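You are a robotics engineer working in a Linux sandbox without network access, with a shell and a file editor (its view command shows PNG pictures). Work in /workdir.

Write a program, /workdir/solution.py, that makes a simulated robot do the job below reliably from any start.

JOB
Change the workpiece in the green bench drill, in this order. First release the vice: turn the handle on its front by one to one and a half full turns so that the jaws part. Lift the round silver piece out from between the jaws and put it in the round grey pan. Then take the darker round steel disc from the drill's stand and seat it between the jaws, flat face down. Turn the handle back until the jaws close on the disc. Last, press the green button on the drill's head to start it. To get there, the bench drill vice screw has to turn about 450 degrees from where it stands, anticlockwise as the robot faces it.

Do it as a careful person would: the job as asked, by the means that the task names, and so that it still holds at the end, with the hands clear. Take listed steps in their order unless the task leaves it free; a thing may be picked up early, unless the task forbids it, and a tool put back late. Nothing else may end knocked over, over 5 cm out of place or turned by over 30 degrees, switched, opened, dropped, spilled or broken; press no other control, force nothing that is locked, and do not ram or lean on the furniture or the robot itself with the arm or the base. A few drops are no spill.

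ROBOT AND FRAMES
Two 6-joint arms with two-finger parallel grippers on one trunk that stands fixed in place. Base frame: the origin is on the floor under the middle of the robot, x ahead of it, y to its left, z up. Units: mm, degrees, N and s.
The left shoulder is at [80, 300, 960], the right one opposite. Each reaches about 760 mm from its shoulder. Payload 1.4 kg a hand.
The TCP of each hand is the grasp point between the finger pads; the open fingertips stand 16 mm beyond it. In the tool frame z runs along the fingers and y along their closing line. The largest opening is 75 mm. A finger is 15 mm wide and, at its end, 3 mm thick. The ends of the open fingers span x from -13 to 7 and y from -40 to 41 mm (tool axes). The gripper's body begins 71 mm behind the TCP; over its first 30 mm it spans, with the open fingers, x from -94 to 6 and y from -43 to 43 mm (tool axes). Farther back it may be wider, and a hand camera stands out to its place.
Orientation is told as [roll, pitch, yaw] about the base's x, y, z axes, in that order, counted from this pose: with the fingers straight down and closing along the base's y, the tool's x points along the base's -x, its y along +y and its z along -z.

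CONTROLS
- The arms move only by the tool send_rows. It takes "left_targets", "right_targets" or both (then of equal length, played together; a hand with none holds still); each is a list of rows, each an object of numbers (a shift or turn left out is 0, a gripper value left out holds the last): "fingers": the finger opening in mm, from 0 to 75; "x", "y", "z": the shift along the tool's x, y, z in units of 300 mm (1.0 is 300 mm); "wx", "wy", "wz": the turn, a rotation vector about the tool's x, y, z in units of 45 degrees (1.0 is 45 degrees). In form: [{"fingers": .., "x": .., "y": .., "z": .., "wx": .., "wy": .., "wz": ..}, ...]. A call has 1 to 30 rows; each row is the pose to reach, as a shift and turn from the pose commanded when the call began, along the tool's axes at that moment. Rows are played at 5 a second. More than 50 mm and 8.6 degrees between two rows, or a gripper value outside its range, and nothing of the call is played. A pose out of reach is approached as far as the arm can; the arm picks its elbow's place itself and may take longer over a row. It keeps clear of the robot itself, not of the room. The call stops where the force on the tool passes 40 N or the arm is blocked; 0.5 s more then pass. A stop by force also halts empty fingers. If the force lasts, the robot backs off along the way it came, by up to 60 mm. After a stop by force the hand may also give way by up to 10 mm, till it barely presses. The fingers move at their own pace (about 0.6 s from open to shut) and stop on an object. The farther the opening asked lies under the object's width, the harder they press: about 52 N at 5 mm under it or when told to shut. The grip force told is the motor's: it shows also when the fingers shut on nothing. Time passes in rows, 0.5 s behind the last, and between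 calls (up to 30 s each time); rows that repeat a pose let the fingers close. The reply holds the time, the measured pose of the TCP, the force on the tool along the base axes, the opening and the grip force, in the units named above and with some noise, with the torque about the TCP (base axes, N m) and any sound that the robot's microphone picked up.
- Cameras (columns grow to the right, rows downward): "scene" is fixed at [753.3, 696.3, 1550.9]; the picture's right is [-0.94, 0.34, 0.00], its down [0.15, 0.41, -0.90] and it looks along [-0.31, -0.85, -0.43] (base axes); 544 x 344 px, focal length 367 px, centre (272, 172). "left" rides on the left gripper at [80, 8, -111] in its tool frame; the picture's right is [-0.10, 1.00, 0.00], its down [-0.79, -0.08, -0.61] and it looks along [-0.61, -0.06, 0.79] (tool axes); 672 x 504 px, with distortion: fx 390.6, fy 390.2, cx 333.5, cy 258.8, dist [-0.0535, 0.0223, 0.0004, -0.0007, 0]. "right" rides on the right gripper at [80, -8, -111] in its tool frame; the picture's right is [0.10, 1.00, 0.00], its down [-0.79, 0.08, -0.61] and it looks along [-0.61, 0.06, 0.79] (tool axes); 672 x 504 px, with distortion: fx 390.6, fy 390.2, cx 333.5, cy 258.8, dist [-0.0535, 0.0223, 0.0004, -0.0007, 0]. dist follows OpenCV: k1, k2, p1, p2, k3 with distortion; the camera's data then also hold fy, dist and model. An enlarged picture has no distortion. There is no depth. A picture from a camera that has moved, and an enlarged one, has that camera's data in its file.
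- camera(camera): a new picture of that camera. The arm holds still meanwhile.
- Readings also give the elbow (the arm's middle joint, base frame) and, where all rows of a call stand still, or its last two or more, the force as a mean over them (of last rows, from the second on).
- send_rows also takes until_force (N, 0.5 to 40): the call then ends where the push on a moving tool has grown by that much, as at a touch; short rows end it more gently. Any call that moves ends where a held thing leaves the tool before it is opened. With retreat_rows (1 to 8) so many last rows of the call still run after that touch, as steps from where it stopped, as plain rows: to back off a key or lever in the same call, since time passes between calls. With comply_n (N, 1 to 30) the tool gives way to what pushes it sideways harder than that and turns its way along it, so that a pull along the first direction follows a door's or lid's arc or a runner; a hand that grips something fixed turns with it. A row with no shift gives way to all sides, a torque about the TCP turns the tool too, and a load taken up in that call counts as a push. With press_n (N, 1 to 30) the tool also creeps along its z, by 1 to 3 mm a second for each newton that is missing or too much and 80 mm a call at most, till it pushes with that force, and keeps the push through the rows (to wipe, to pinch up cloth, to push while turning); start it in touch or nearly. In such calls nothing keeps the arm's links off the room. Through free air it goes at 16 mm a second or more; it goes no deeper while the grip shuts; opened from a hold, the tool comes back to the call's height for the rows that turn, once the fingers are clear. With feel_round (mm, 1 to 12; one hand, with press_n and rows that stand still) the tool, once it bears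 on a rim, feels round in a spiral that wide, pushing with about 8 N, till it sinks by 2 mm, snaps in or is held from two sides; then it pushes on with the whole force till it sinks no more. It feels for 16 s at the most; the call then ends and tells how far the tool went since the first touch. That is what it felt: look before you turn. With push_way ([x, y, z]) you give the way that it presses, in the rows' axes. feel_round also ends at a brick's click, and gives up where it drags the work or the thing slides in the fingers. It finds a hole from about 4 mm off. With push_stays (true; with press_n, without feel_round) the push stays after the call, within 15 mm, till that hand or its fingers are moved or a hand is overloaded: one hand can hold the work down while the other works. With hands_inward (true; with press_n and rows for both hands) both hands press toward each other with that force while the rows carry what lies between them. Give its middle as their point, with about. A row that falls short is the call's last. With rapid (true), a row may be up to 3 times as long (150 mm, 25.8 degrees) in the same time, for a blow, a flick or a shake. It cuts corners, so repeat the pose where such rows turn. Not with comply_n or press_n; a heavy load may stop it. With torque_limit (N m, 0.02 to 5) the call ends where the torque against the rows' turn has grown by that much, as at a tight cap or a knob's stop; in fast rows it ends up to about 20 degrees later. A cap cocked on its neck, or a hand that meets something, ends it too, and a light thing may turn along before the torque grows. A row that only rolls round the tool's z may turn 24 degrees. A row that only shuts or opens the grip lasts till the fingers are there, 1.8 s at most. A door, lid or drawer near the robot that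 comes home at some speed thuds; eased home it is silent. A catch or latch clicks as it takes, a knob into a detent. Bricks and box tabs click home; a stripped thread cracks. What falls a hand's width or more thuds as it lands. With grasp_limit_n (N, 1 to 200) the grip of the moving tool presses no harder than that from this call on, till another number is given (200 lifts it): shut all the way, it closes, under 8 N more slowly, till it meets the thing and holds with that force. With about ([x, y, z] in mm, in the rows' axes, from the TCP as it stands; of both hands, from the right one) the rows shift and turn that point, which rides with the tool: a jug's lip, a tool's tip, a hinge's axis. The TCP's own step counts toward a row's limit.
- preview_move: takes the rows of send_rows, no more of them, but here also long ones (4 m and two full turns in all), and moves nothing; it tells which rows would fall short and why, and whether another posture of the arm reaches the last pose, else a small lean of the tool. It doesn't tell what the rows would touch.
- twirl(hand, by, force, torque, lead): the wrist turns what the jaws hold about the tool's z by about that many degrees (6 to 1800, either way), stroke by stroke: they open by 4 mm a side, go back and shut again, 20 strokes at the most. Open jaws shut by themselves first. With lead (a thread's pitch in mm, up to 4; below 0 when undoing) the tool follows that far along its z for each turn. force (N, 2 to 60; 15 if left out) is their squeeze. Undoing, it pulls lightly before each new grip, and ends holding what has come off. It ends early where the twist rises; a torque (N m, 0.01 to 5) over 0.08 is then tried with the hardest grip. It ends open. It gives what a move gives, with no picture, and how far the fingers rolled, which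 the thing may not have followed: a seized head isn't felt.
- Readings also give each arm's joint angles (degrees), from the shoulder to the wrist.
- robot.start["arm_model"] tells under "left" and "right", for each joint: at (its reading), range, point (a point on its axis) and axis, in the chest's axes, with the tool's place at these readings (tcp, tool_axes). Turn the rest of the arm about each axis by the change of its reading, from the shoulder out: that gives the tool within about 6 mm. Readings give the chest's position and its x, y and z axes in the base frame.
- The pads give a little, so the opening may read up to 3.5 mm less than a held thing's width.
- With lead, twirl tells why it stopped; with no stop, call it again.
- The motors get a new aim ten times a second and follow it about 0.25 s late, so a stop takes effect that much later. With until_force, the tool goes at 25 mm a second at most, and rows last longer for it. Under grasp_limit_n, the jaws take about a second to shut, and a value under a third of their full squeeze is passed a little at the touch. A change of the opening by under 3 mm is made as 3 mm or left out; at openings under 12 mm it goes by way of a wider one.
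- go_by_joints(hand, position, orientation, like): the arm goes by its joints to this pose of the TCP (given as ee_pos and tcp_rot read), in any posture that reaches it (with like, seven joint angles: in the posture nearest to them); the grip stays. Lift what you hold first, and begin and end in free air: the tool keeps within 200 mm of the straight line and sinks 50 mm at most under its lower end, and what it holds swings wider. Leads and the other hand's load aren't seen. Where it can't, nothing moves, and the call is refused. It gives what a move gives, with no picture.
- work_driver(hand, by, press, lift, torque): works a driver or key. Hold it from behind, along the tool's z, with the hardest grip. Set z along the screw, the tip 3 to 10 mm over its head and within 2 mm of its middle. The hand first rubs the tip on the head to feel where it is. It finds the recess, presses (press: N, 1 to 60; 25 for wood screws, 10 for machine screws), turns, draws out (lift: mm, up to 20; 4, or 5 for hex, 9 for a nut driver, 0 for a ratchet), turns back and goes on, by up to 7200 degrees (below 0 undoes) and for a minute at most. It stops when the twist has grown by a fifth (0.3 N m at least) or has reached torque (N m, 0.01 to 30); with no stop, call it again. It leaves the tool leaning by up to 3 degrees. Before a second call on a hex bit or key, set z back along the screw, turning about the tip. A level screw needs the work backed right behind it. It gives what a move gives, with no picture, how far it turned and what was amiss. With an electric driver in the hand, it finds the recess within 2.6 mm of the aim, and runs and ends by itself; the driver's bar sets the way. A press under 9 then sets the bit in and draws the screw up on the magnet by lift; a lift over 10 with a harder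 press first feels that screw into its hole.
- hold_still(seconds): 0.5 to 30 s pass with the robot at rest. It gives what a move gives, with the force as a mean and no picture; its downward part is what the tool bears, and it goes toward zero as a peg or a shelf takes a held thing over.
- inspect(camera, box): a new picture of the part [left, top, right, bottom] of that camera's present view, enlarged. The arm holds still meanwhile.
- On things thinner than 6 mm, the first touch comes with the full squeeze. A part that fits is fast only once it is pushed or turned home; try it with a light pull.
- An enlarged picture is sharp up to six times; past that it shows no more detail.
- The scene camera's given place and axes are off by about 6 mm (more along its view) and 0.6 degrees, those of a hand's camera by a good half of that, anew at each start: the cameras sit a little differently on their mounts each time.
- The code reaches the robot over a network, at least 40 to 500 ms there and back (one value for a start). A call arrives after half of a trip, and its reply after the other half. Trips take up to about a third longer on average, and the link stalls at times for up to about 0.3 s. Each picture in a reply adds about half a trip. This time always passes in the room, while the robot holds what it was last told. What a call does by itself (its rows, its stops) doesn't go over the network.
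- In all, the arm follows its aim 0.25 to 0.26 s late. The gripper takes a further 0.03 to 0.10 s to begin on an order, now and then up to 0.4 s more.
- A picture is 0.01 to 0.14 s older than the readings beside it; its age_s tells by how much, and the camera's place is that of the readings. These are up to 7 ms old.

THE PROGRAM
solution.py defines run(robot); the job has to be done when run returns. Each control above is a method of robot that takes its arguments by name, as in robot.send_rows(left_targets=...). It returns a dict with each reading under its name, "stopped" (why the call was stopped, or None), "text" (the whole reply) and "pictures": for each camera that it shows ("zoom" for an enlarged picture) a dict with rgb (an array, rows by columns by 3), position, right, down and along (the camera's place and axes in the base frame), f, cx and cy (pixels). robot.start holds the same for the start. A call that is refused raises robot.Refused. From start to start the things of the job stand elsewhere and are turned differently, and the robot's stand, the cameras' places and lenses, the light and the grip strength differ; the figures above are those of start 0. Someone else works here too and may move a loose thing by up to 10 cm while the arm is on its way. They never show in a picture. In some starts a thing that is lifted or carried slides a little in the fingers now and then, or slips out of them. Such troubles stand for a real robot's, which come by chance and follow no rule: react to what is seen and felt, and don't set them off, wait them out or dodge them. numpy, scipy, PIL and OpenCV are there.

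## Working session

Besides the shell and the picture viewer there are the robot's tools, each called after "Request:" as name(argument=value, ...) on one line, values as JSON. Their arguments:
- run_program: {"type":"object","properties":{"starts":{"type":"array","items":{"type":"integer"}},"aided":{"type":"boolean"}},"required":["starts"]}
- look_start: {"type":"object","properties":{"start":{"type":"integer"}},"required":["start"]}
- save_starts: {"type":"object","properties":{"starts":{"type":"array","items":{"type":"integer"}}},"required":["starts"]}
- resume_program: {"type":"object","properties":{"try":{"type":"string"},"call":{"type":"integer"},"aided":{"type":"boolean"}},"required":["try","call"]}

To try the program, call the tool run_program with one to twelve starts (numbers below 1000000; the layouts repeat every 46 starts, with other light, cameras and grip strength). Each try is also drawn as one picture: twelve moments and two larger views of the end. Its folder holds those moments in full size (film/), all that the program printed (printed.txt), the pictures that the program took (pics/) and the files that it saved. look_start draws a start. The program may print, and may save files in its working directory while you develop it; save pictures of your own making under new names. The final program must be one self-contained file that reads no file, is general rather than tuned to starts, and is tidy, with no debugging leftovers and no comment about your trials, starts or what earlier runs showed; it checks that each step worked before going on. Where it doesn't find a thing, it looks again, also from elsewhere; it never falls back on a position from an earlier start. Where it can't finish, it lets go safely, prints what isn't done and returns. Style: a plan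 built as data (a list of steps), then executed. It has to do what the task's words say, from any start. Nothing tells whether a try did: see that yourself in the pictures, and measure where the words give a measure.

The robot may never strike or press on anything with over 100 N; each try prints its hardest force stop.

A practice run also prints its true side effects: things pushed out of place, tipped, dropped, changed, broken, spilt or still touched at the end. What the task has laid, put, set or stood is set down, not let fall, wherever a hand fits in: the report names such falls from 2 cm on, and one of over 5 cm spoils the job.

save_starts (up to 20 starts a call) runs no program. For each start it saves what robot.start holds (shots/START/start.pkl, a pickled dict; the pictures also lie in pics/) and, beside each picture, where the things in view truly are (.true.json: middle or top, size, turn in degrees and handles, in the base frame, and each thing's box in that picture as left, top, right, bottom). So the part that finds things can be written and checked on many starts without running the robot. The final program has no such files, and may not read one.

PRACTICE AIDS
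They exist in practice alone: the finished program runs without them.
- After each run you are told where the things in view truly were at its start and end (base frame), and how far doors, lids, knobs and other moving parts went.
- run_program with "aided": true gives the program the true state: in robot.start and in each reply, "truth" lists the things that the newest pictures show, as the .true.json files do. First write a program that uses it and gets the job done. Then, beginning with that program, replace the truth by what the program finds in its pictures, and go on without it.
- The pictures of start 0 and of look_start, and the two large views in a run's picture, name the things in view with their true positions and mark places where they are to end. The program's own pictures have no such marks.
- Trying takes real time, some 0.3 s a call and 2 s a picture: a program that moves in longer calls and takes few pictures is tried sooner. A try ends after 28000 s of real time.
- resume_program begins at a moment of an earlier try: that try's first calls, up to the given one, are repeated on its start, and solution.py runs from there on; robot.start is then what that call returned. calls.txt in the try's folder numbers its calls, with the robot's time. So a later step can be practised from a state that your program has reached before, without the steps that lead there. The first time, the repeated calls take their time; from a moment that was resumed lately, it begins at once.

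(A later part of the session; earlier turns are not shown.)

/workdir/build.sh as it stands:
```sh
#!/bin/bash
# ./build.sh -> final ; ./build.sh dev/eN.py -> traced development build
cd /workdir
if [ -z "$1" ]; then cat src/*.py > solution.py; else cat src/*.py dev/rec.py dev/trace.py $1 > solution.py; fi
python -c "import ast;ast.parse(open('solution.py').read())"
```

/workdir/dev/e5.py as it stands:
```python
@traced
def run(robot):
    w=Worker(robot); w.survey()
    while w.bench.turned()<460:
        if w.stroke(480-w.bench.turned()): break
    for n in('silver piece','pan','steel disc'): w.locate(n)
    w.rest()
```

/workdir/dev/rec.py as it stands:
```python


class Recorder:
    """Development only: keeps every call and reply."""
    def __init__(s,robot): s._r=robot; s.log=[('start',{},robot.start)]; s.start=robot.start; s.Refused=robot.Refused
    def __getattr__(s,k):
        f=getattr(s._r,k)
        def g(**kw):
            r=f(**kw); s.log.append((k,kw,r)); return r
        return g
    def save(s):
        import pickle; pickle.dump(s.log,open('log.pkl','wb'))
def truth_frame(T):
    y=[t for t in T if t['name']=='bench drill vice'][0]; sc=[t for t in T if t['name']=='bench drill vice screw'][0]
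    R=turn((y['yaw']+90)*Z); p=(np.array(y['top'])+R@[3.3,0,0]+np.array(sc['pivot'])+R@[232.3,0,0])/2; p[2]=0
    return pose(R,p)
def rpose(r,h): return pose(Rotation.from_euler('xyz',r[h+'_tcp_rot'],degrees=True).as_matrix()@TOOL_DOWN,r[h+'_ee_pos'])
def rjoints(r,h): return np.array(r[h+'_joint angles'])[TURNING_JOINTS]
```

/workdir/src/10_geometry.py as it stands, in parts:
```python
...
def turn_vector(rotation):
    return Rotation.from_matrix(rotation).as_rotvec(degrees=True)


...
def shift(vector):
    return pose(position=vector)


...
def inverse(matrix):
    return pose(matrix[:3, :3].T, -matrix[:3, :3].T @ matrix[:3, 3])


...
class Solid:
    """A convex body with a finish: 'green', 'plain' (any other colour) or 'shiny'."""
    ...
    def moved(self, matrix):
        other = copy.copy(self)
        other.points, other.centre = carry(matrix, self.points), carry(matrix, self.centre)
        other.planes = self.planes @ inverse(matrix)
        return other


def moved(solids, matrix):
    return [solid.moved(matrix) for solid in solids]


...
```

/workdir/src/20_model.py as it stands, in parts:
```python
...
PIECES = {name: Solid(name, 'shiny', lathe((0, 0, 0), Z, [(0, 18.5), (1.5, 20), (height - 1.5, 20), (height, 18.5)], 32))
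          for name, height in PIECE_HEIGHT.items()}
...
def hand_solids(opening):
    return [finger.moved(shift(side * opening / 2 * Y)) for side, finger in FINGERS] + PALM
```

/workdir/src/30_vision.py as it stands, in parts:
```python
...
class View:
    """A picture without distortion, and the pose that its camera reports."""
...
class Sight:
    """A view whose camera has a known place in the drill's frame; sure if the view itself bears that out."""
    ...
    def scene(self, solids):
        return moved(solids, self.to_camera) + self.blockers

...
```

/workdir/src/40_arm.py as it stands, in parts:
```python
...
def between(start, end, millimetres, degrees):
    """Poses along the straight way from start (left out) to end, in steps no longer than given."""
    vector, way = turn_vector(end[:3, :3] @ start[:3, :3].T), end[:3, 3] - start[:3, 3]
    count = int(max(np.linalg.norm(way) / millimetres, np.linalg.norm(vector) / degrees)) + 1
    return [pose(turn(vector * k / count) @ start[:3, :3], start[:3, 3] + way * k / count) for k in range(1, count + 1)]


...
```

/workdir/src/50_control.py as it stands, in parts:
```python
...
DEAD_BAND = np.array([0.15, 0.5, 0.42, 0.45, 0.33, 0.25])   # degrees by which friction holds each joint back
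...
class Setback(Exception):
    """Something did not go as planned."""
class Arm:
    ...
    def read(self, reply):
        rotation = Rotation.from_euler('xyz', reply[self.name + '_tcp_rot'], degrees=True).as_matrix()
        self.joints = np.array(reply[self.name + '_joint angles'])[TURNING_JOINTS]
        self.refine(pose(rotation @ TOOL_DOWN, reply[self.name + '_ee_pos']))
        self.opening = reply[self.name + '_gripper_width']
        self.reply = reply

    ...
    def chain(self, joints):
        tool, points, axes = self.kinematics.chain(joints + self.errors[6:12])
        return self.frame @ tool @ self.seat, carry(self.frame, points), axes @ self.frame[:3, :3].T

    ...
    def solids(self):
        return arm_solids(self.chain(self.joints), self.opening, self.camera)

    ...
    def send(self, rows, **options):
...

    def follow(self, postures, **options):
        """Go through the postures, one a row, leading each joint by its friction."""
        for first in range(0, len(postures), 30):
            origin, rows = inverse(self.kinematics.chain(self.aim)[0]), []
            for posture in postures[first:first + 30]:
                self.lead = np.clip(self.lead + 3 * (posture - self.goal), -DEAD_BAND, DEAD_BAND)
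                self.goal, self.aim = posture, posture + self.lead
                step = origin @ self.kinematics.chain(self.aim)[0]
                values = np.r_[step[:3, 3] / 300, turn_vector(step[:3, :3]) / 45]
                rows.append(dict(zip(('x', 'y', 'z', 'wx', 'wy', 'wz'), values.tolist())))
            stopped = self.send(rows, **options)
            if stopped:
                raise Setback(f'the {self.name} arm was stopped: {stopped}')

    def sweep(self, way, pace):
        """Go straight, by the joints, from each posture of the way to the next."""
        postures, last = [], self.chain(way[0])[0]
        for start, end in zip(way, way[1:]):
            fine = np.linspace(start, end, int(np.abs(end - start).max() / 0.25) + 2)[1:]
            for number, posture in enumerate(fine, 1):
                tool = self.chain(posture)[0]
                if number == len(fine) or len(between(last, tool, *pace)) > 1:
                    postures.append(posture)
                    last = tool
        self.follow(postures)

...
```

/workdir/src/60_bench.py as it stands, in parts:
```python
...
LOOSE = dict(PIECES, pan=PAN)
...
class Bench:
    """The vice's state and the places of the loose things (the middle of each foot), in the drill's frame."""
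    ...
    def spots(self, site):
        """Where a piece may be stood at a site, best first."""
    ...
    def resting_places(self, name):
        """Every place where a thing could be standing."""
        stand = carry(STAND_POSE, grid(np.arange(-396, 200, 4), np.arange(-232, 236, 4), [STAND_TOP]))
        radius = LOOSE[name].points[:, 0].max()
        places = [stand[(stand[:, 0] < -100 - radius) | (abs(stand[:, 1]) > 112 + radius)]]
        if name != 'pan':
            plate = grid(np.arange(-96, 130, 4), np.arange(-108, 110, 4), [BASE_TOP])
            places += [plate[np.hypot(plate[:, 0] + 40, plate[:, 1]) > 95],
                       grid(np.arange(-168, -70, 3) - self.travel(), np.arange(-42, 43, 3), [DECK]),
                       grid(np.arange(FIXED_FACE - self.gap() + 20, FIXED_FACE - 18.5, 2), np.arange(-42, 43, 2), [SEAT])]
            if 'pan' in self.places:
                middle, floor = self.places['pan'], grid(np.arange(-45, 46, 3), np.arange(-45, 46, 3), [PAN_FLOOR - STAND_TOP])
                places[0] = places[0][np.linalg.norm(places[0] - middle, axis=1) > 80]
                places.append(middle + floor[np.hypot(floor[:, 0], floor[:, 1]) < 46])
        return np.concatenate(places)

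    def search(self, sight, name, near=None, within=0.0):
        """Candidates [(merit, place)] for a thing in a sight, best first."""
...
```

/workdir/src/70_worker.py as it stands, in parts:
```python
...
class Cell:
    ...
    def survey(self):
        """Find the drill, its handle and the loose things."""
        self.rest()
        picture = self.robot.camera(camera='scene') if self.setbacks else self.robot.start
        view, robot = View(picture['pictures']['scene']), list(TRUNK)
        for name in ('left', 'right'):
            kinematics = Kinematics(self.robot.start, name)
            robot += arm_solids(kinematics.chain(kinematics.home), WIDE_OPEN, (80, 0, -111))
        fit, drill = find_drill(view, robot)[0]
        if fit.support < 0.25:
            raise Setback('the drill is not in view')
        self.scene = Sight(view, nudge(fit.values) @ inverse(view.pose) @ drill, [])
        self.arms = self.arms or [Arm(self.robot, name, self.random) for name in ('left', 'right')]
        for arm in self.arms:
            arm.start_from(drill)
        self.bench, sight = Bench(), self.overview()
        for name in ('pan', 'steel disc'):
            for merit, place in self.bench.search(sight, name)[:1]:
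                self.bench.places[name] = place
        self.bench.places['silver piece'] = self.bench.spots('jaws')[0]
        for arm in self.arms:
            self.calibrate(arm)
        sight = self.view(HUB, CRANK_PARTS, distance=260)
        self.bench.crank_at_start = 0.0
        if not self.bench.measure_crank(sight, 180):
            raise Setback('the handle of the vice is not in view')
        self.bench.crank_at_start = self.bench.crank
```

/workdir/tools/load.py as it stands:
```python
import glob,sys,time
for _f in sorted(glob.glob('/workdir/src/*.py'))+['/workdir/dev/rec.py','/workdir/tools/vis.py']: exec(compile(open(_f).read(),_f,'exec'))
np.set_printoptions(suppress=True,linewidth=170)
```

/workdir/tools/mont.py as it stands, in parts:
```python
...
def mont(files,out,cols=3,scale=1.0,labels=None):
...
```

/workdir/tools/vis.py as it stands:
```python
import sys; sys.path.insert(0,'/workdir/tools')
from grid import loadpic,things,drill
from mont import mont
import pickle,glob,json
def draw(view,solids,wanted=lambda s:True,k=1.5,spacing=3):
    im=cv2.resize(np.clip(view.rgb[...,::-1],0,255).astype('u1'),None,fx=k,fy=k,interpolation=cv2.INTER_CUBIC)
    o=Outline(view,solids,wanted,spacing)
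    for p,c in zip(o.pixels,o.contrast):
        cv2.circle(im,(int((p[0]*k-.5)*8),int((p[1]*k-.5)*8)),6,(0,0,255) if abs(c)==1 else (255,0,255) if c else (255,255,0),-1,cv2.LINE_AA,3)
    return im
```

```bash
cd /workdir; python - <<'EOF'
p='/workdir/src/50_control.py'; s=open(p).read()
a=s.index('    def follow('); b=s.index('    def sweep(')
s=s[:a]+'''    def follow(self, postures, **options):
        """Go through the postures, one a row, leading each joint by its friction."""
        aims = [self.kinematics.chain(self.aim)[0]]
        for posture in postures:
            self.lead = np.clip(self.lead + 3 * (posture - self.goal), -DEAD_BAND, DEAD_BAND)
            self.goal, self.aim = posture, posture + self.lead
            aims += between(aims[-1], self.kinematics.chain(self.aim)[0], 45, 8)
        for first in range(1, len(aims), 30):
            steps = [inverse(aims[first - 1]) @ aim for aim in aims[first:first + 30]]
            rows = [np.r_[step[:3, 3] / 300, turn_vector(step[:3, :3]) / 45].tolist() for step in steps]
            stopped = self.send([dict(zip(('x', 'y', 'z', 'wx', 'wy', 'wz'), row)) for row in rows], **options)
            if stopped:
                raise Setback(f'the {self.name} arm was stopped: {stopped}')

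'''+s[b:]
open(p,'w').write(s)
p='/workdir/src/60_bench.py'; s=open(p).read()
s=s.replace('''        return np.concatenate(places)

''','''        places = np.concatenate(places)
        for other in set(PIECES) & set(self.places) - {name}:
            places = places[np.linalg.norm(places - self.places[other], axis=1) > 36]
        return places

''')
open(p,'w').write(s)
p='/workdir/src/70_worker.py'; s=open(p).read()
s=s.replace('''        self.bench.places['silver piece'] = self.bench.spots('jaws')[0]
''','')
s=s.replace('''        for name in ('pan', 'steel disc'):
''','''        self.bench.places['silver piece'] = self.bench.spots('jaws')[0]
        for name in ('pan', 'steel disc'):
''')
open(p,'w').write(s)
EOF
./build.sh dev/e5.py
```

```text
(no output)
```

Request:
run_program(starts=[0], aided=true)

```text
start 0: the program ran to its end; ended at 134 s after 78 calls; force stops 0; side effects: none; picture: runs/011_start0/film.png
truly, at the start (base frame, mm): bench drill vice screw middle [522.0, -3.0, 908.0], turned to 450.0 degrees (shut -2700.0, open 4095.0); aluminium billet middle [727.0, -78.0, 924.0], turned -180.0 degrees; drip pan top [488.0, -125.0, 774.0], turned -108.0 degrees; steel billet middle [416.0, 6.0, 780.0], turned -53.0 degrees; bench drill vice top [726.0, -77.0, 910.0], turned -110.0 degrees; bench drill start button middle [683.0, -38.0, 1240.0], slid to -0.0 (shut 0.0, open 4.0); drip pan middle [488.0, -125.0, 790.0], turned -108.0 degrees; bench drill vice jaw middle [636.0, -45.0, 908.0], slid to 5.0 (shut -30.0, open 46.0); bench drill spindle middle [729.0, -79.0, 1093.0], turned to 0.0 degrees (shut 0.0, open 360.0)
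truly, at the end (base frame, mm): bench drill vice screw middle [523.0, -2.0, 905.0], turned to -30.5 degrees (shut -2700.0, open 4095.0); aluminium billet middle [727.0, -78.0, 924.0], turned -180.0 degrees; drip pan top [488.0, -125.0, 774.0], turned -108.0 degrees; steel billet middle [416.0, 6.0, 780.0], turned -53.0 degrees; bench drill vice top [726.0, -77.0, 910.0], turned -110.0 degrees; bench drill start button middle [683.0, -38.0, 1240.0], slid to -0.0 (shut 0.0, open 4.0); drip pan middle [488.0, -125.0, 790.0], turned -108.0 degrees; bench drill vice jaw middle [631.0, -43.0, 908.0], slid to -0.3 (shut -30.0, open 46.0)
truly, parts that move: bench drill vice screw turns from -2700 (shut) to 4095 (open) degrees: 450 at the start, -30.5 to 450.3 on the way, -30.5 at the end; bench drill start button slides from 0 (shut) to 4 (open) mm: -0 at the start, -0 to -0 on the way, -0 at the end; bench drill vice jaw slides from -30 (shut) to 46 (open) mm: 5 at the start, -0.3 to 5 on the way, -0.3 at the end; bench drill spindle turns from 0 (shut) to 360 (open) degrees: 0 at the start, 0 to 0 on the way, 0 at the end; bench drill stop button slides from 0 (shut) to 4 (open) mm: -0 at the start, -0 to -0 on the way, -0 at the end; bench drill quill slides from 0 (shut) to 85 (open) mm: -0 at the start, -0 to -0 on the way, -0 at the end; bench drill feed lever turns from 0 (shut) to 140 (open) degrees: -0 at the start, -0 to -0 on the way, -0 at the end
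```

```bash
cd /workdir; cut -c1-220 runs/011_start0/trace.txt
```

```text
[1] search pan [(0.55, [-207.8, -124.6, 770.0]), (0.54, [-208.0, -124.7, 770.0]), (0.15, [-219.2, -120.0, 770.0])] true (array([-210.7, -126.4,  770. ]), 0)
[1] search steel disc [(0.4, [-321.0, -27.2, 770.0])] true (array([-323.1,  -27.9,  770. ]), 0)
[1] choose left [ 25.5  18.3  80.7  37.   79.3 -10.9]
[2]   follow 10 miss [ 0.  -1.3 -1.6] dq [ 0.1  0.1  0.3 -0.3 -0.1  0.3] F [ 2.6  0.9 -0.8]
[3] look#0 left sup 0.37 538 nudge [-2.5  0.7  2.7 -2.4 -1.3  0.7] tool [-274.5   58.3 1022.3]
[3] choose right [29.9  8.7 93.7 33.1 97.4  7.5]
[4]   follow 10 miss [-3.7  1.1  2.9] dq [-0.1 -0.6  0.2  0.6  0.6 -0.1] F [ 0.  -0.9  2.2]
[5]   follow 9 miss [-0.5 -1.2 -5.7] dq [-0.   0.5  0.1  0.4  0.1  0.1] F [3.  3.2 0.1]
[6] look#1 right sup 0.41 547 nudge [-5.7 -1.  -1.2  0.7  0.3  2.6] tool [-252.8 -103.9 1021.8]
[6] choose right [ 40.8   9.7 101.4  26.5 103.2  17.5]
[7]   follow 3 miss [1.5 2.1 7.7] dq [ 0.1 -0.3 -0.8  0.1  0.2 -0.2] F [ 0.3 -0.5  2.5]
[8] look#2 right sup 0.38 485 nudge [-0.  -1.2  0.2 -0.1 -0.2 -0. ] tool [-314.6  -57.8  993.2]
[8] crank 19.72 true 19.4 (0.33, 69, array([-0.3, -0.5,  0.3,  0.2]))
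[8] choose left 55.0 -80.0 142.9
[9]   follow 10 miss [-2.7 -1.3 -3.7] dq [-0.3 -0.3  1.3 -0.9 -0.6 -0.1] F [-4.4 -1.7 -1.2]
[10]   follow 28 miss [3.1 2.9 0. ] dq [-0.5  0.6 -0.2 -2.  -0.1 -1.2] F [ 1.1 -2.3  1. ]
[11] fingers 42.0 -> 42.0 tool [-309.6  -16.8  946.4] F [-0.9  1.4  0.9]
[12] look#3 left sup 0.42 470 nudge [ 3.3  4.9 -0.   1.9 -0.9 -0.2] tool [-309.5  -16.8  945.7]
[12] crank 20.89 true 19.4 (0.39, 68, array([ 1.2, -0.5,  0.1, -0.2]))
[13]   follow 6 miss [ 0.2 -1.4  4. ] dq [ 0.1 -0.4 -0.2  0.2  0.   0. ] F [-4.4  2.3  2. ]
[14]   follow 1 miss [ 0.2 -0.9  0.4] dq [ 0.1 -0.  -0.1  0.1 -0.1  0. ] F [-0.5  0.   2.6]
[14] settle 0.96 [ 0.1 -0.9  0.4]
[15] fingers 0.0 -> 18.5 tool [-263.    13.5  939.8] F [-1.3 -0.4  1.9]
[16]   follow 6 miss [ 0.1 -1.   1.3] dq [ 0.2  0.1  0.1 -0.6  0.4 -0.8] F [ 4.3 -3.3  0.2] crank 47.97 47.7
[17]   follow 6 miss [-0.2  0.1  2.4] dq [ 0.3 -0.2  0.  -0.1  0.8 -0.6] F [-4.7  0.3  3.6] crank 76.51 76.6
[18]   follow 6 miss [-0.7  1.1  2.6] dq [ 0.2 -0.4 -0.3  0.9  0.8 -0.3] F [-0.6  0.3  4.4] crank 105.32 106.1
[19]   follow 6 miss [-1.8  0.9  0.8] dq [-0.2 -0.4  0.3  0.4 -0.2  0.3] F [-3.5  2.6  6.7] crank 137.28 136.6
[20]   follow 5 miss [-2.6  1.8 -0.5] dq [-0.4 -0.2  0.3  0.4 -0.8  0.6] F [-4.6  0.5  6.4] crank 161.42 161.6
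[21]   follow 1 miss [0.4 1.3 0.5] dq [-0.2 -0.1 -0.1  0.2 -0.1  0.1] F [0.3 0.9 0.4] crank 159.33 161.6
[22] fingers 42.0 -> 42.3 tool [-266.2   12.4  868.4] F [ 1.1 -0.2  0.3]
[23]   follow 6 miss [-1.5 -0.6 -5.1] dq [ 0.   0.7  0.  -0.1 -0.2 -0.3] F [ 5.4 -0.7 -6.1]
[24] look#4 left sup 0.44 389 nudge [0.4 2.  0.7 0.5 0.7 0.3] tool [-316.8   40.9  881.3]
[24] crank 161.65 true 161.6 (0.33, 65, array([-1.1, -0.1,  0.3,  0.8]))
[24] choose left 55.0 -80.0 161.9
[26]   follow 32 miss [ 0.5 -1.4  3.6] dq [ 0.1 -0.2 -0.  -1.   0.2 -0.4] F [-0.6 -0.8  2.4]
[27] fingers 42.0 -> 42.3 tool [-312.4  -22.2  879.5] F [ 0.2 -0.3  2. ]
[28] look#5 left sup 0.47 362 nudge [-0.8  1.4  0.3 -0.4  0.3 -0.3] tool [-312.4  -20.1  879.2]
[28] crank 161.32 true 161.6 (0.37, 61, array([-0.3, -0.1,  0.1, -0.5]))
[29]   follow 7 miss [0.8 0.1 1. ] dq [-0.   0.2 -0.3 -0.4  0.2 -0.7] F [-4.3  1.9  3.9]
[29] settle 1.28 [0.8 0.1 1. ]
[30] fingers 0.0 -> 18.2 tool [-262.4   13.4  870.7] F [-4.5  1.4  2.2]
[31]   follow 6 miss [0.8 2.  1.6] dq [ 0.   0.6 -1.   0.9  1.2 -0.9] F [-1.1  0.9 -0.9] crank 188.08 190.2
[32]   follow 6 miss [0.6 2.8 1. ] dq [ 0.2  0.5 -1.1  1.3  1.5 -0.9] F [ 3.6 -3.7  0.1] crank 217.79 219.3
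[33]   follow 6 miss [0.4 2.8 0.7] dq [ 0.2  0.1 -0.7  1.2  1.3 -1. ] F [ 1.3 -2.   2.8] crank 249.07 249.0
[34]   follow 5 miss [0.1 3.  0.3] dq [-0.  -0.3 -0.7  1.8  0.7 -1.2] F [-0.2 -1.5  4.1] crank 275.05 273.8
[35]   follow 5 miss [-1.3  1.6  0.1] dq [-0.2 -0.5 -0.2  1.6 -0.3 -0.9] F [1.3 1.2 3.4] crank 300.0 299.3
[36]   follow 5 miss [-1.3  1.8 -0.8] dq [-0.3 -0.8  0.1  1.7 -0.4 -1.5] F [-1.2  1.1  2.8] crank 324.73 323.5
[37]   follow 1 miss [0.  1.6 0.5] dq [-0.2 -0.1  0.1  0.1 -0.1 -0.1] F [ 2.9 -0.5 -1.7] crank 327.34 323.5
[38] fingers 42.0 -> 42.3 tool [-264.9  -20.8  933.6] F [ 1.4 -0.  -3.2]
[39]   follow 6 miss [ 1.5  0.3 -1.7] dq [ 0.   0.1 -0.3  0.8  0.2 -0.1] F [ 4.8 -1.5 -3.5]
[40] look#6 left sup 0.44 432 nudge [ 1.   2.  -1.   0.2  0.3  0.2] tool [-310.9   11.4  939.1]
[40] crank 323.89 true 323.5 (0.36, 63, array([-1.4, -0.3, -0.4,  0.6]))
[40] choose left 55.0 -80.0 156.3
[42]   follow 39 miss [ 0.  -0.7  0.8] dq [ 0.1  0.3 -0.3 -0.4  0.5 -0.6] F [-4.7  2.6  1. ]
[43] fingers 42.0 -> 42.3 tool [-312.5  -55.3  942.8] F [-3.5  3.   1.4]
[44] look#7 left sup 0.38 506 nudge [ 0.6 -0.1 -1.8  0.4  0.1 -0. ] tool [-310.7  -56.5  942.1]
[44] crank 324.03 true 323.5 (0.36, 70, array([0.1, 0.2, 0.1, 0.5]))
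[45]   follow 6 miss [-0.1 -0.2  2.6] dq [ 0.  -0.2  0.3 -1.3  0.1 -0.5] F [-4.4  3.3  1.9]
[46]   follow 1 miss [-0.6  0.3 -0.6] dq [ 0.  -0.2  0.1  0.8 -0.1  0.5] F [-4.5  2.4  1.3]
[46] settle 0.91 [-0.6  0.4 -0.6]
[47] fingers 0.0 -> 18.5 tool [-264.   -20.4  935.3] F [-4.1  1.7  0.6]
[48]   follow 6 miss [-1.1 -0.5 -0.5] dq [ 0.2  0.3 -0.2  0.4  0.5 -0.3] F [ 4.8 -3.7  0.9] crank 352.42 350.3
[49]   follow 6 miss [-1.3 -1.   0.3] dq [ 0.4  0.1 -0.3  0.5  0.8 -0.4] F [ 0.9 -3.1  1.5] crank 380.94 379.4
[50]   follow 5 miss [-1.6 -1.1  0.9] dq [ 0.2 -0.2 -0.4  1.1  0.  -0.1] F [ 2.2 -2.2  1.8] crank 404.9 404.5
[51]   follow 5 miss [-2.2 -1.   0.9] dq [ 0.1 -0.3 -0.4  1.5 -0.3 -0.3] F [-1.9  0.   2.2] crank 429.69 429.1
[52]   follow 5 miss [-3.4 -1.7  1.4] dq [-0.  -0.6  0.2  0.8 -0.8 -0.2] F [ 3.4 -0.1  2.1] crank 454.0 453.8
[53]   follow 5 miss [-3.5 -0.   1.4] dq [-0.3 -0.6  0.4  0.7 -1.1 -0.4] F [-7.5  0.4  5.4] crank 478.5 478.1
[54]   follow 1 miss [-0.3  0.1  0.8] dq [-0.1 -0.1  0.  -0.  -0.2  0.1] F [ 1.8 -0.3 -1.2] crank 477.32 478.1
[55] fingers 42.0 -> 41.4 tool [-267.9   31.2  886.6] F [ 1.6  0.1 -0.5]
[56]   follow 6 miss [-0.6 -0.5 -2.7] dq [ 0.1  0.5  0.2 -0.5  0.3  0.5] F [ 2.9 -1.  -5.9]
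[57] look#8 left sup 0.44 492 nudge [ 0.2 -0.4  0.2  0.2 -0.1  0.1] tool [-317.1   65.9  892.9]
[57] crank 477.72 true 478.1 (0.35, 66, array([-0.9, -0.3, -0.1,  0.4]))
[57] choose left 55.0 -60.0 22.0
[59]   follow 33 miss [0.9 2.3 1.9] dq [-0.3 -0.1  0.4 -1.1  0.1 -1.2] F [-0.8  1.3  0.5]
[60] fingers 42.0 -> 41.4 tool [-311.7    6.5  906.9] F [-1.  -0.   1.3]
[61] look#9 left sup 0.45 287 nudge [-1.4  0.6 -0.1 -0.3  0.1 -0.1] tool [-311.5    8.2  907.3]
[61] crank 478.07 true 478.1 (0.36, 66, array([0.4, 0.1, 0.1, 0.1]))
[62]   follow 6 miss [ 0.2 -1.4  1.9] dq [ 0.1 -0.3 -0.3  0.7  0.   0.7] F [-4.8  1.3  1. ]
[63]   follow 1 miss [-0.1  0.1 -2.1] dq [-0.   0.2  0.3 -0.8 -0.2 -0.3] F [-3.2  1.6  1.4]
[64]   follow 1 miss [-0.4  0.7 -1.9] dq [-0.1  0.2 -0.1  0.4 -0.   0.1] F [-0.9  0.7 -3.2]
[65]   follow 1 miss [-0.1 -0.8  0.2] dq [ 0.1  0.2 -0.2  0.1  0.4  0.2] F [-1.4  0.1 -1.5]
[65] settle 0.8 [-0.1 -0.8  0.2]
[66] fingers 0.0 -> 18.5 tool [-262.2   32.1  889.4] F [ 1.  -0.1  0.3]
[67]   follow 5 miss [1.6 0.3 2.6] dq [ 0.1  0.1 -0.  -1.1  0.9 -0.3] F [ 3.4 -1.7  0.4] crank 497.02 499.9
[68]   follow 1 miss [-0.5 -0.7 -0.4] dq [ 0.1  0.   0.3 -0.4  0.  -0.2] F [-1.4  1.   2.4] crank 498.3 499.9
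[69] fingers 42.0 -> 42.3 tool [-262.4   24.5  878.7] F [ 1.7 -1.1 -0.1]
[70]   follow 6 miss [ 1.7  0.5 -0.2] dq [-0.1  0.4 -0.5  0.2  0.2 -0. ] F [ 3.1 -2.  -0.7]
[71] look#10 left sup 0.4 230 nudge [ 0.2 -0.2 -0.  -0.   0.1 -0. ] tool [-309.9    2.8  904.5]
[71] crank 499.69 true 499.9 (0.43, 68, array([ 1.5, -0. ,  0.3, -0.8]))
[71] choose left [ 35.3  38.6  66.8  13.6 102.1   6.5]
[72]   follow 10 miss [ 0.7 -0.3  8.9] dq [-0.1 -0.7 -0.  -0.4 -0.2  0.2] F [ 4.6 -1.6  1.8]
[73] look#11 left sup 0.45 445 nudge [ 2.4  0.7  2.1 -0.1  0.2 -0.1] tool [-148.5   -9.2 1006. ]
[73] search silver piece [(0.56, [-8.5, -0.2, 910.0]), (0.15, [223.7, -172.8, 770.0]), (0.14, [207.0, -176.6, 770.0])] true (array([ -2.2,  -0.5, 910. ]), 0)
[73] choose left [46.6 34.7 71.4 41.9 92.   4.5]
[74]   follow 9 miss [-3.5  0.1 -6. ] dq [ 0.1  0.4  0.4  0.3 -0.2  0.3] F [ 3.6 -2.3  1.9]
[75] look#12 left sup 0.39 304 nudge [ 0.3 -0.7 -0.  -0.  -0.2  0.1] tool [-304.8  -96.5  927.6]
[75] search pan [(0.54, [-212.5, -126.7, 770.0]), (0.22, [-213.8, -126.9, 770.0]), (0.2, [-210.7, -123.7, 770.0])] true (array([-210.7, -126.4,  770. ]), 0)
[75] choose left [42.9 25.2 82.6 56.1 94.4 20.6]
[76]   follow 4 miss [-1.2 -0.4 -1. ] dq [ 0.3  0.2 -0.   0.3  0.5  0.4] F [ 6.2 -3.8  1.6]
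[77] look#13 left sup 0.28 103 nudge [ 0.7 -0.7  0.4  0.2  0.1 -0. ] tool [-383.3  -34.3  935.4]
[77] search steel disc [(0.53, [-323.9, -28.3, 770.0]), (0.28, [-313.1, -27.4, 770.0]), (0.07, [-220.3, -166.6, 774.0])] true (array([-323.1,  -27.9,  770. ]), 0)
[78]   follow 10 miss [-0.   0.3  0.4] dq [-0.1  0.1 -0.2  0.2 -0.2 -0.2] F [-0.2 -0.7  2.2]
[78] real time 250.9 cpu 14.92
```

```bash
cd /workdir; cat > tools/looks.py <<'EOF'
exec(open('/workdir/tools/load.py').read())
def load_looks(run):
    L=pickle.load(open(glob.glob(f'/workdir/runs/{run}*/looks.pkl')[0],'rb'))
    for l in L:
        v=View.__new__(View); v.rgb=cv2.imdecode(l['rgb'],1).astype('f4'); v.focal=l['focal']; v.middle=l['middle']; v.size=np.array(v.rgb.shape[1::-1])
        b=Bench(); b.crank=l['crank']; b.crank_at_start=l['crank0']; b.places=dict(l['places'])
        l['view']=v; l['bench']=b; l['sight']=Sight(v,l['to_camera'],moved(hand_solids(l['opening']),l['mount']))
    return L
def show(l,k=1.,over=True,truth=False,box=None):
    b=l['bench']; S=b.solids()
    if truth:
        S=b.solids(without=set(LOOSE))+[LOOSE[n].moved(shift(t[0])) for n,t in l['truth'].items() if t is not None]
    S=l['sight'].scene(S)
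    if l['held']: S=S+[Solid(l['held'][0],'shiny',l['held'][1]).moved(l['mount'])]
    im=draw(l['view'],S,(lambda s:s.name not in('stand','feed lever','motor','post','palm')) if over else (lambda s:False),k,5)
    return im if box is None else im[int(box[1]*k):int(box[3]*k),int(box[0]*k):int(box[2]*k)]
if __name__=='__main__' and len(sys.argv)>2 and sys.argv[0].endswith('looks.py'):
    L=load_looks(sys.argv[1]); a=sys.argv[2:]; flags=[x for x in a if x.startswith('-')]; idx=[int(x) for x in a if not x.startswith('-')]
    k=1. if len(idx)<=4 else .7
    mont([show(L[i],k,'-n' not in flags,'-t' in flags) for i in idx],'/workdir/v/a.png',2 if len(idx)<=4 else 3,1,idx)
EOF
python tools/looks.py 011 3 11 12 13 -t
```

```text
(no output)
```

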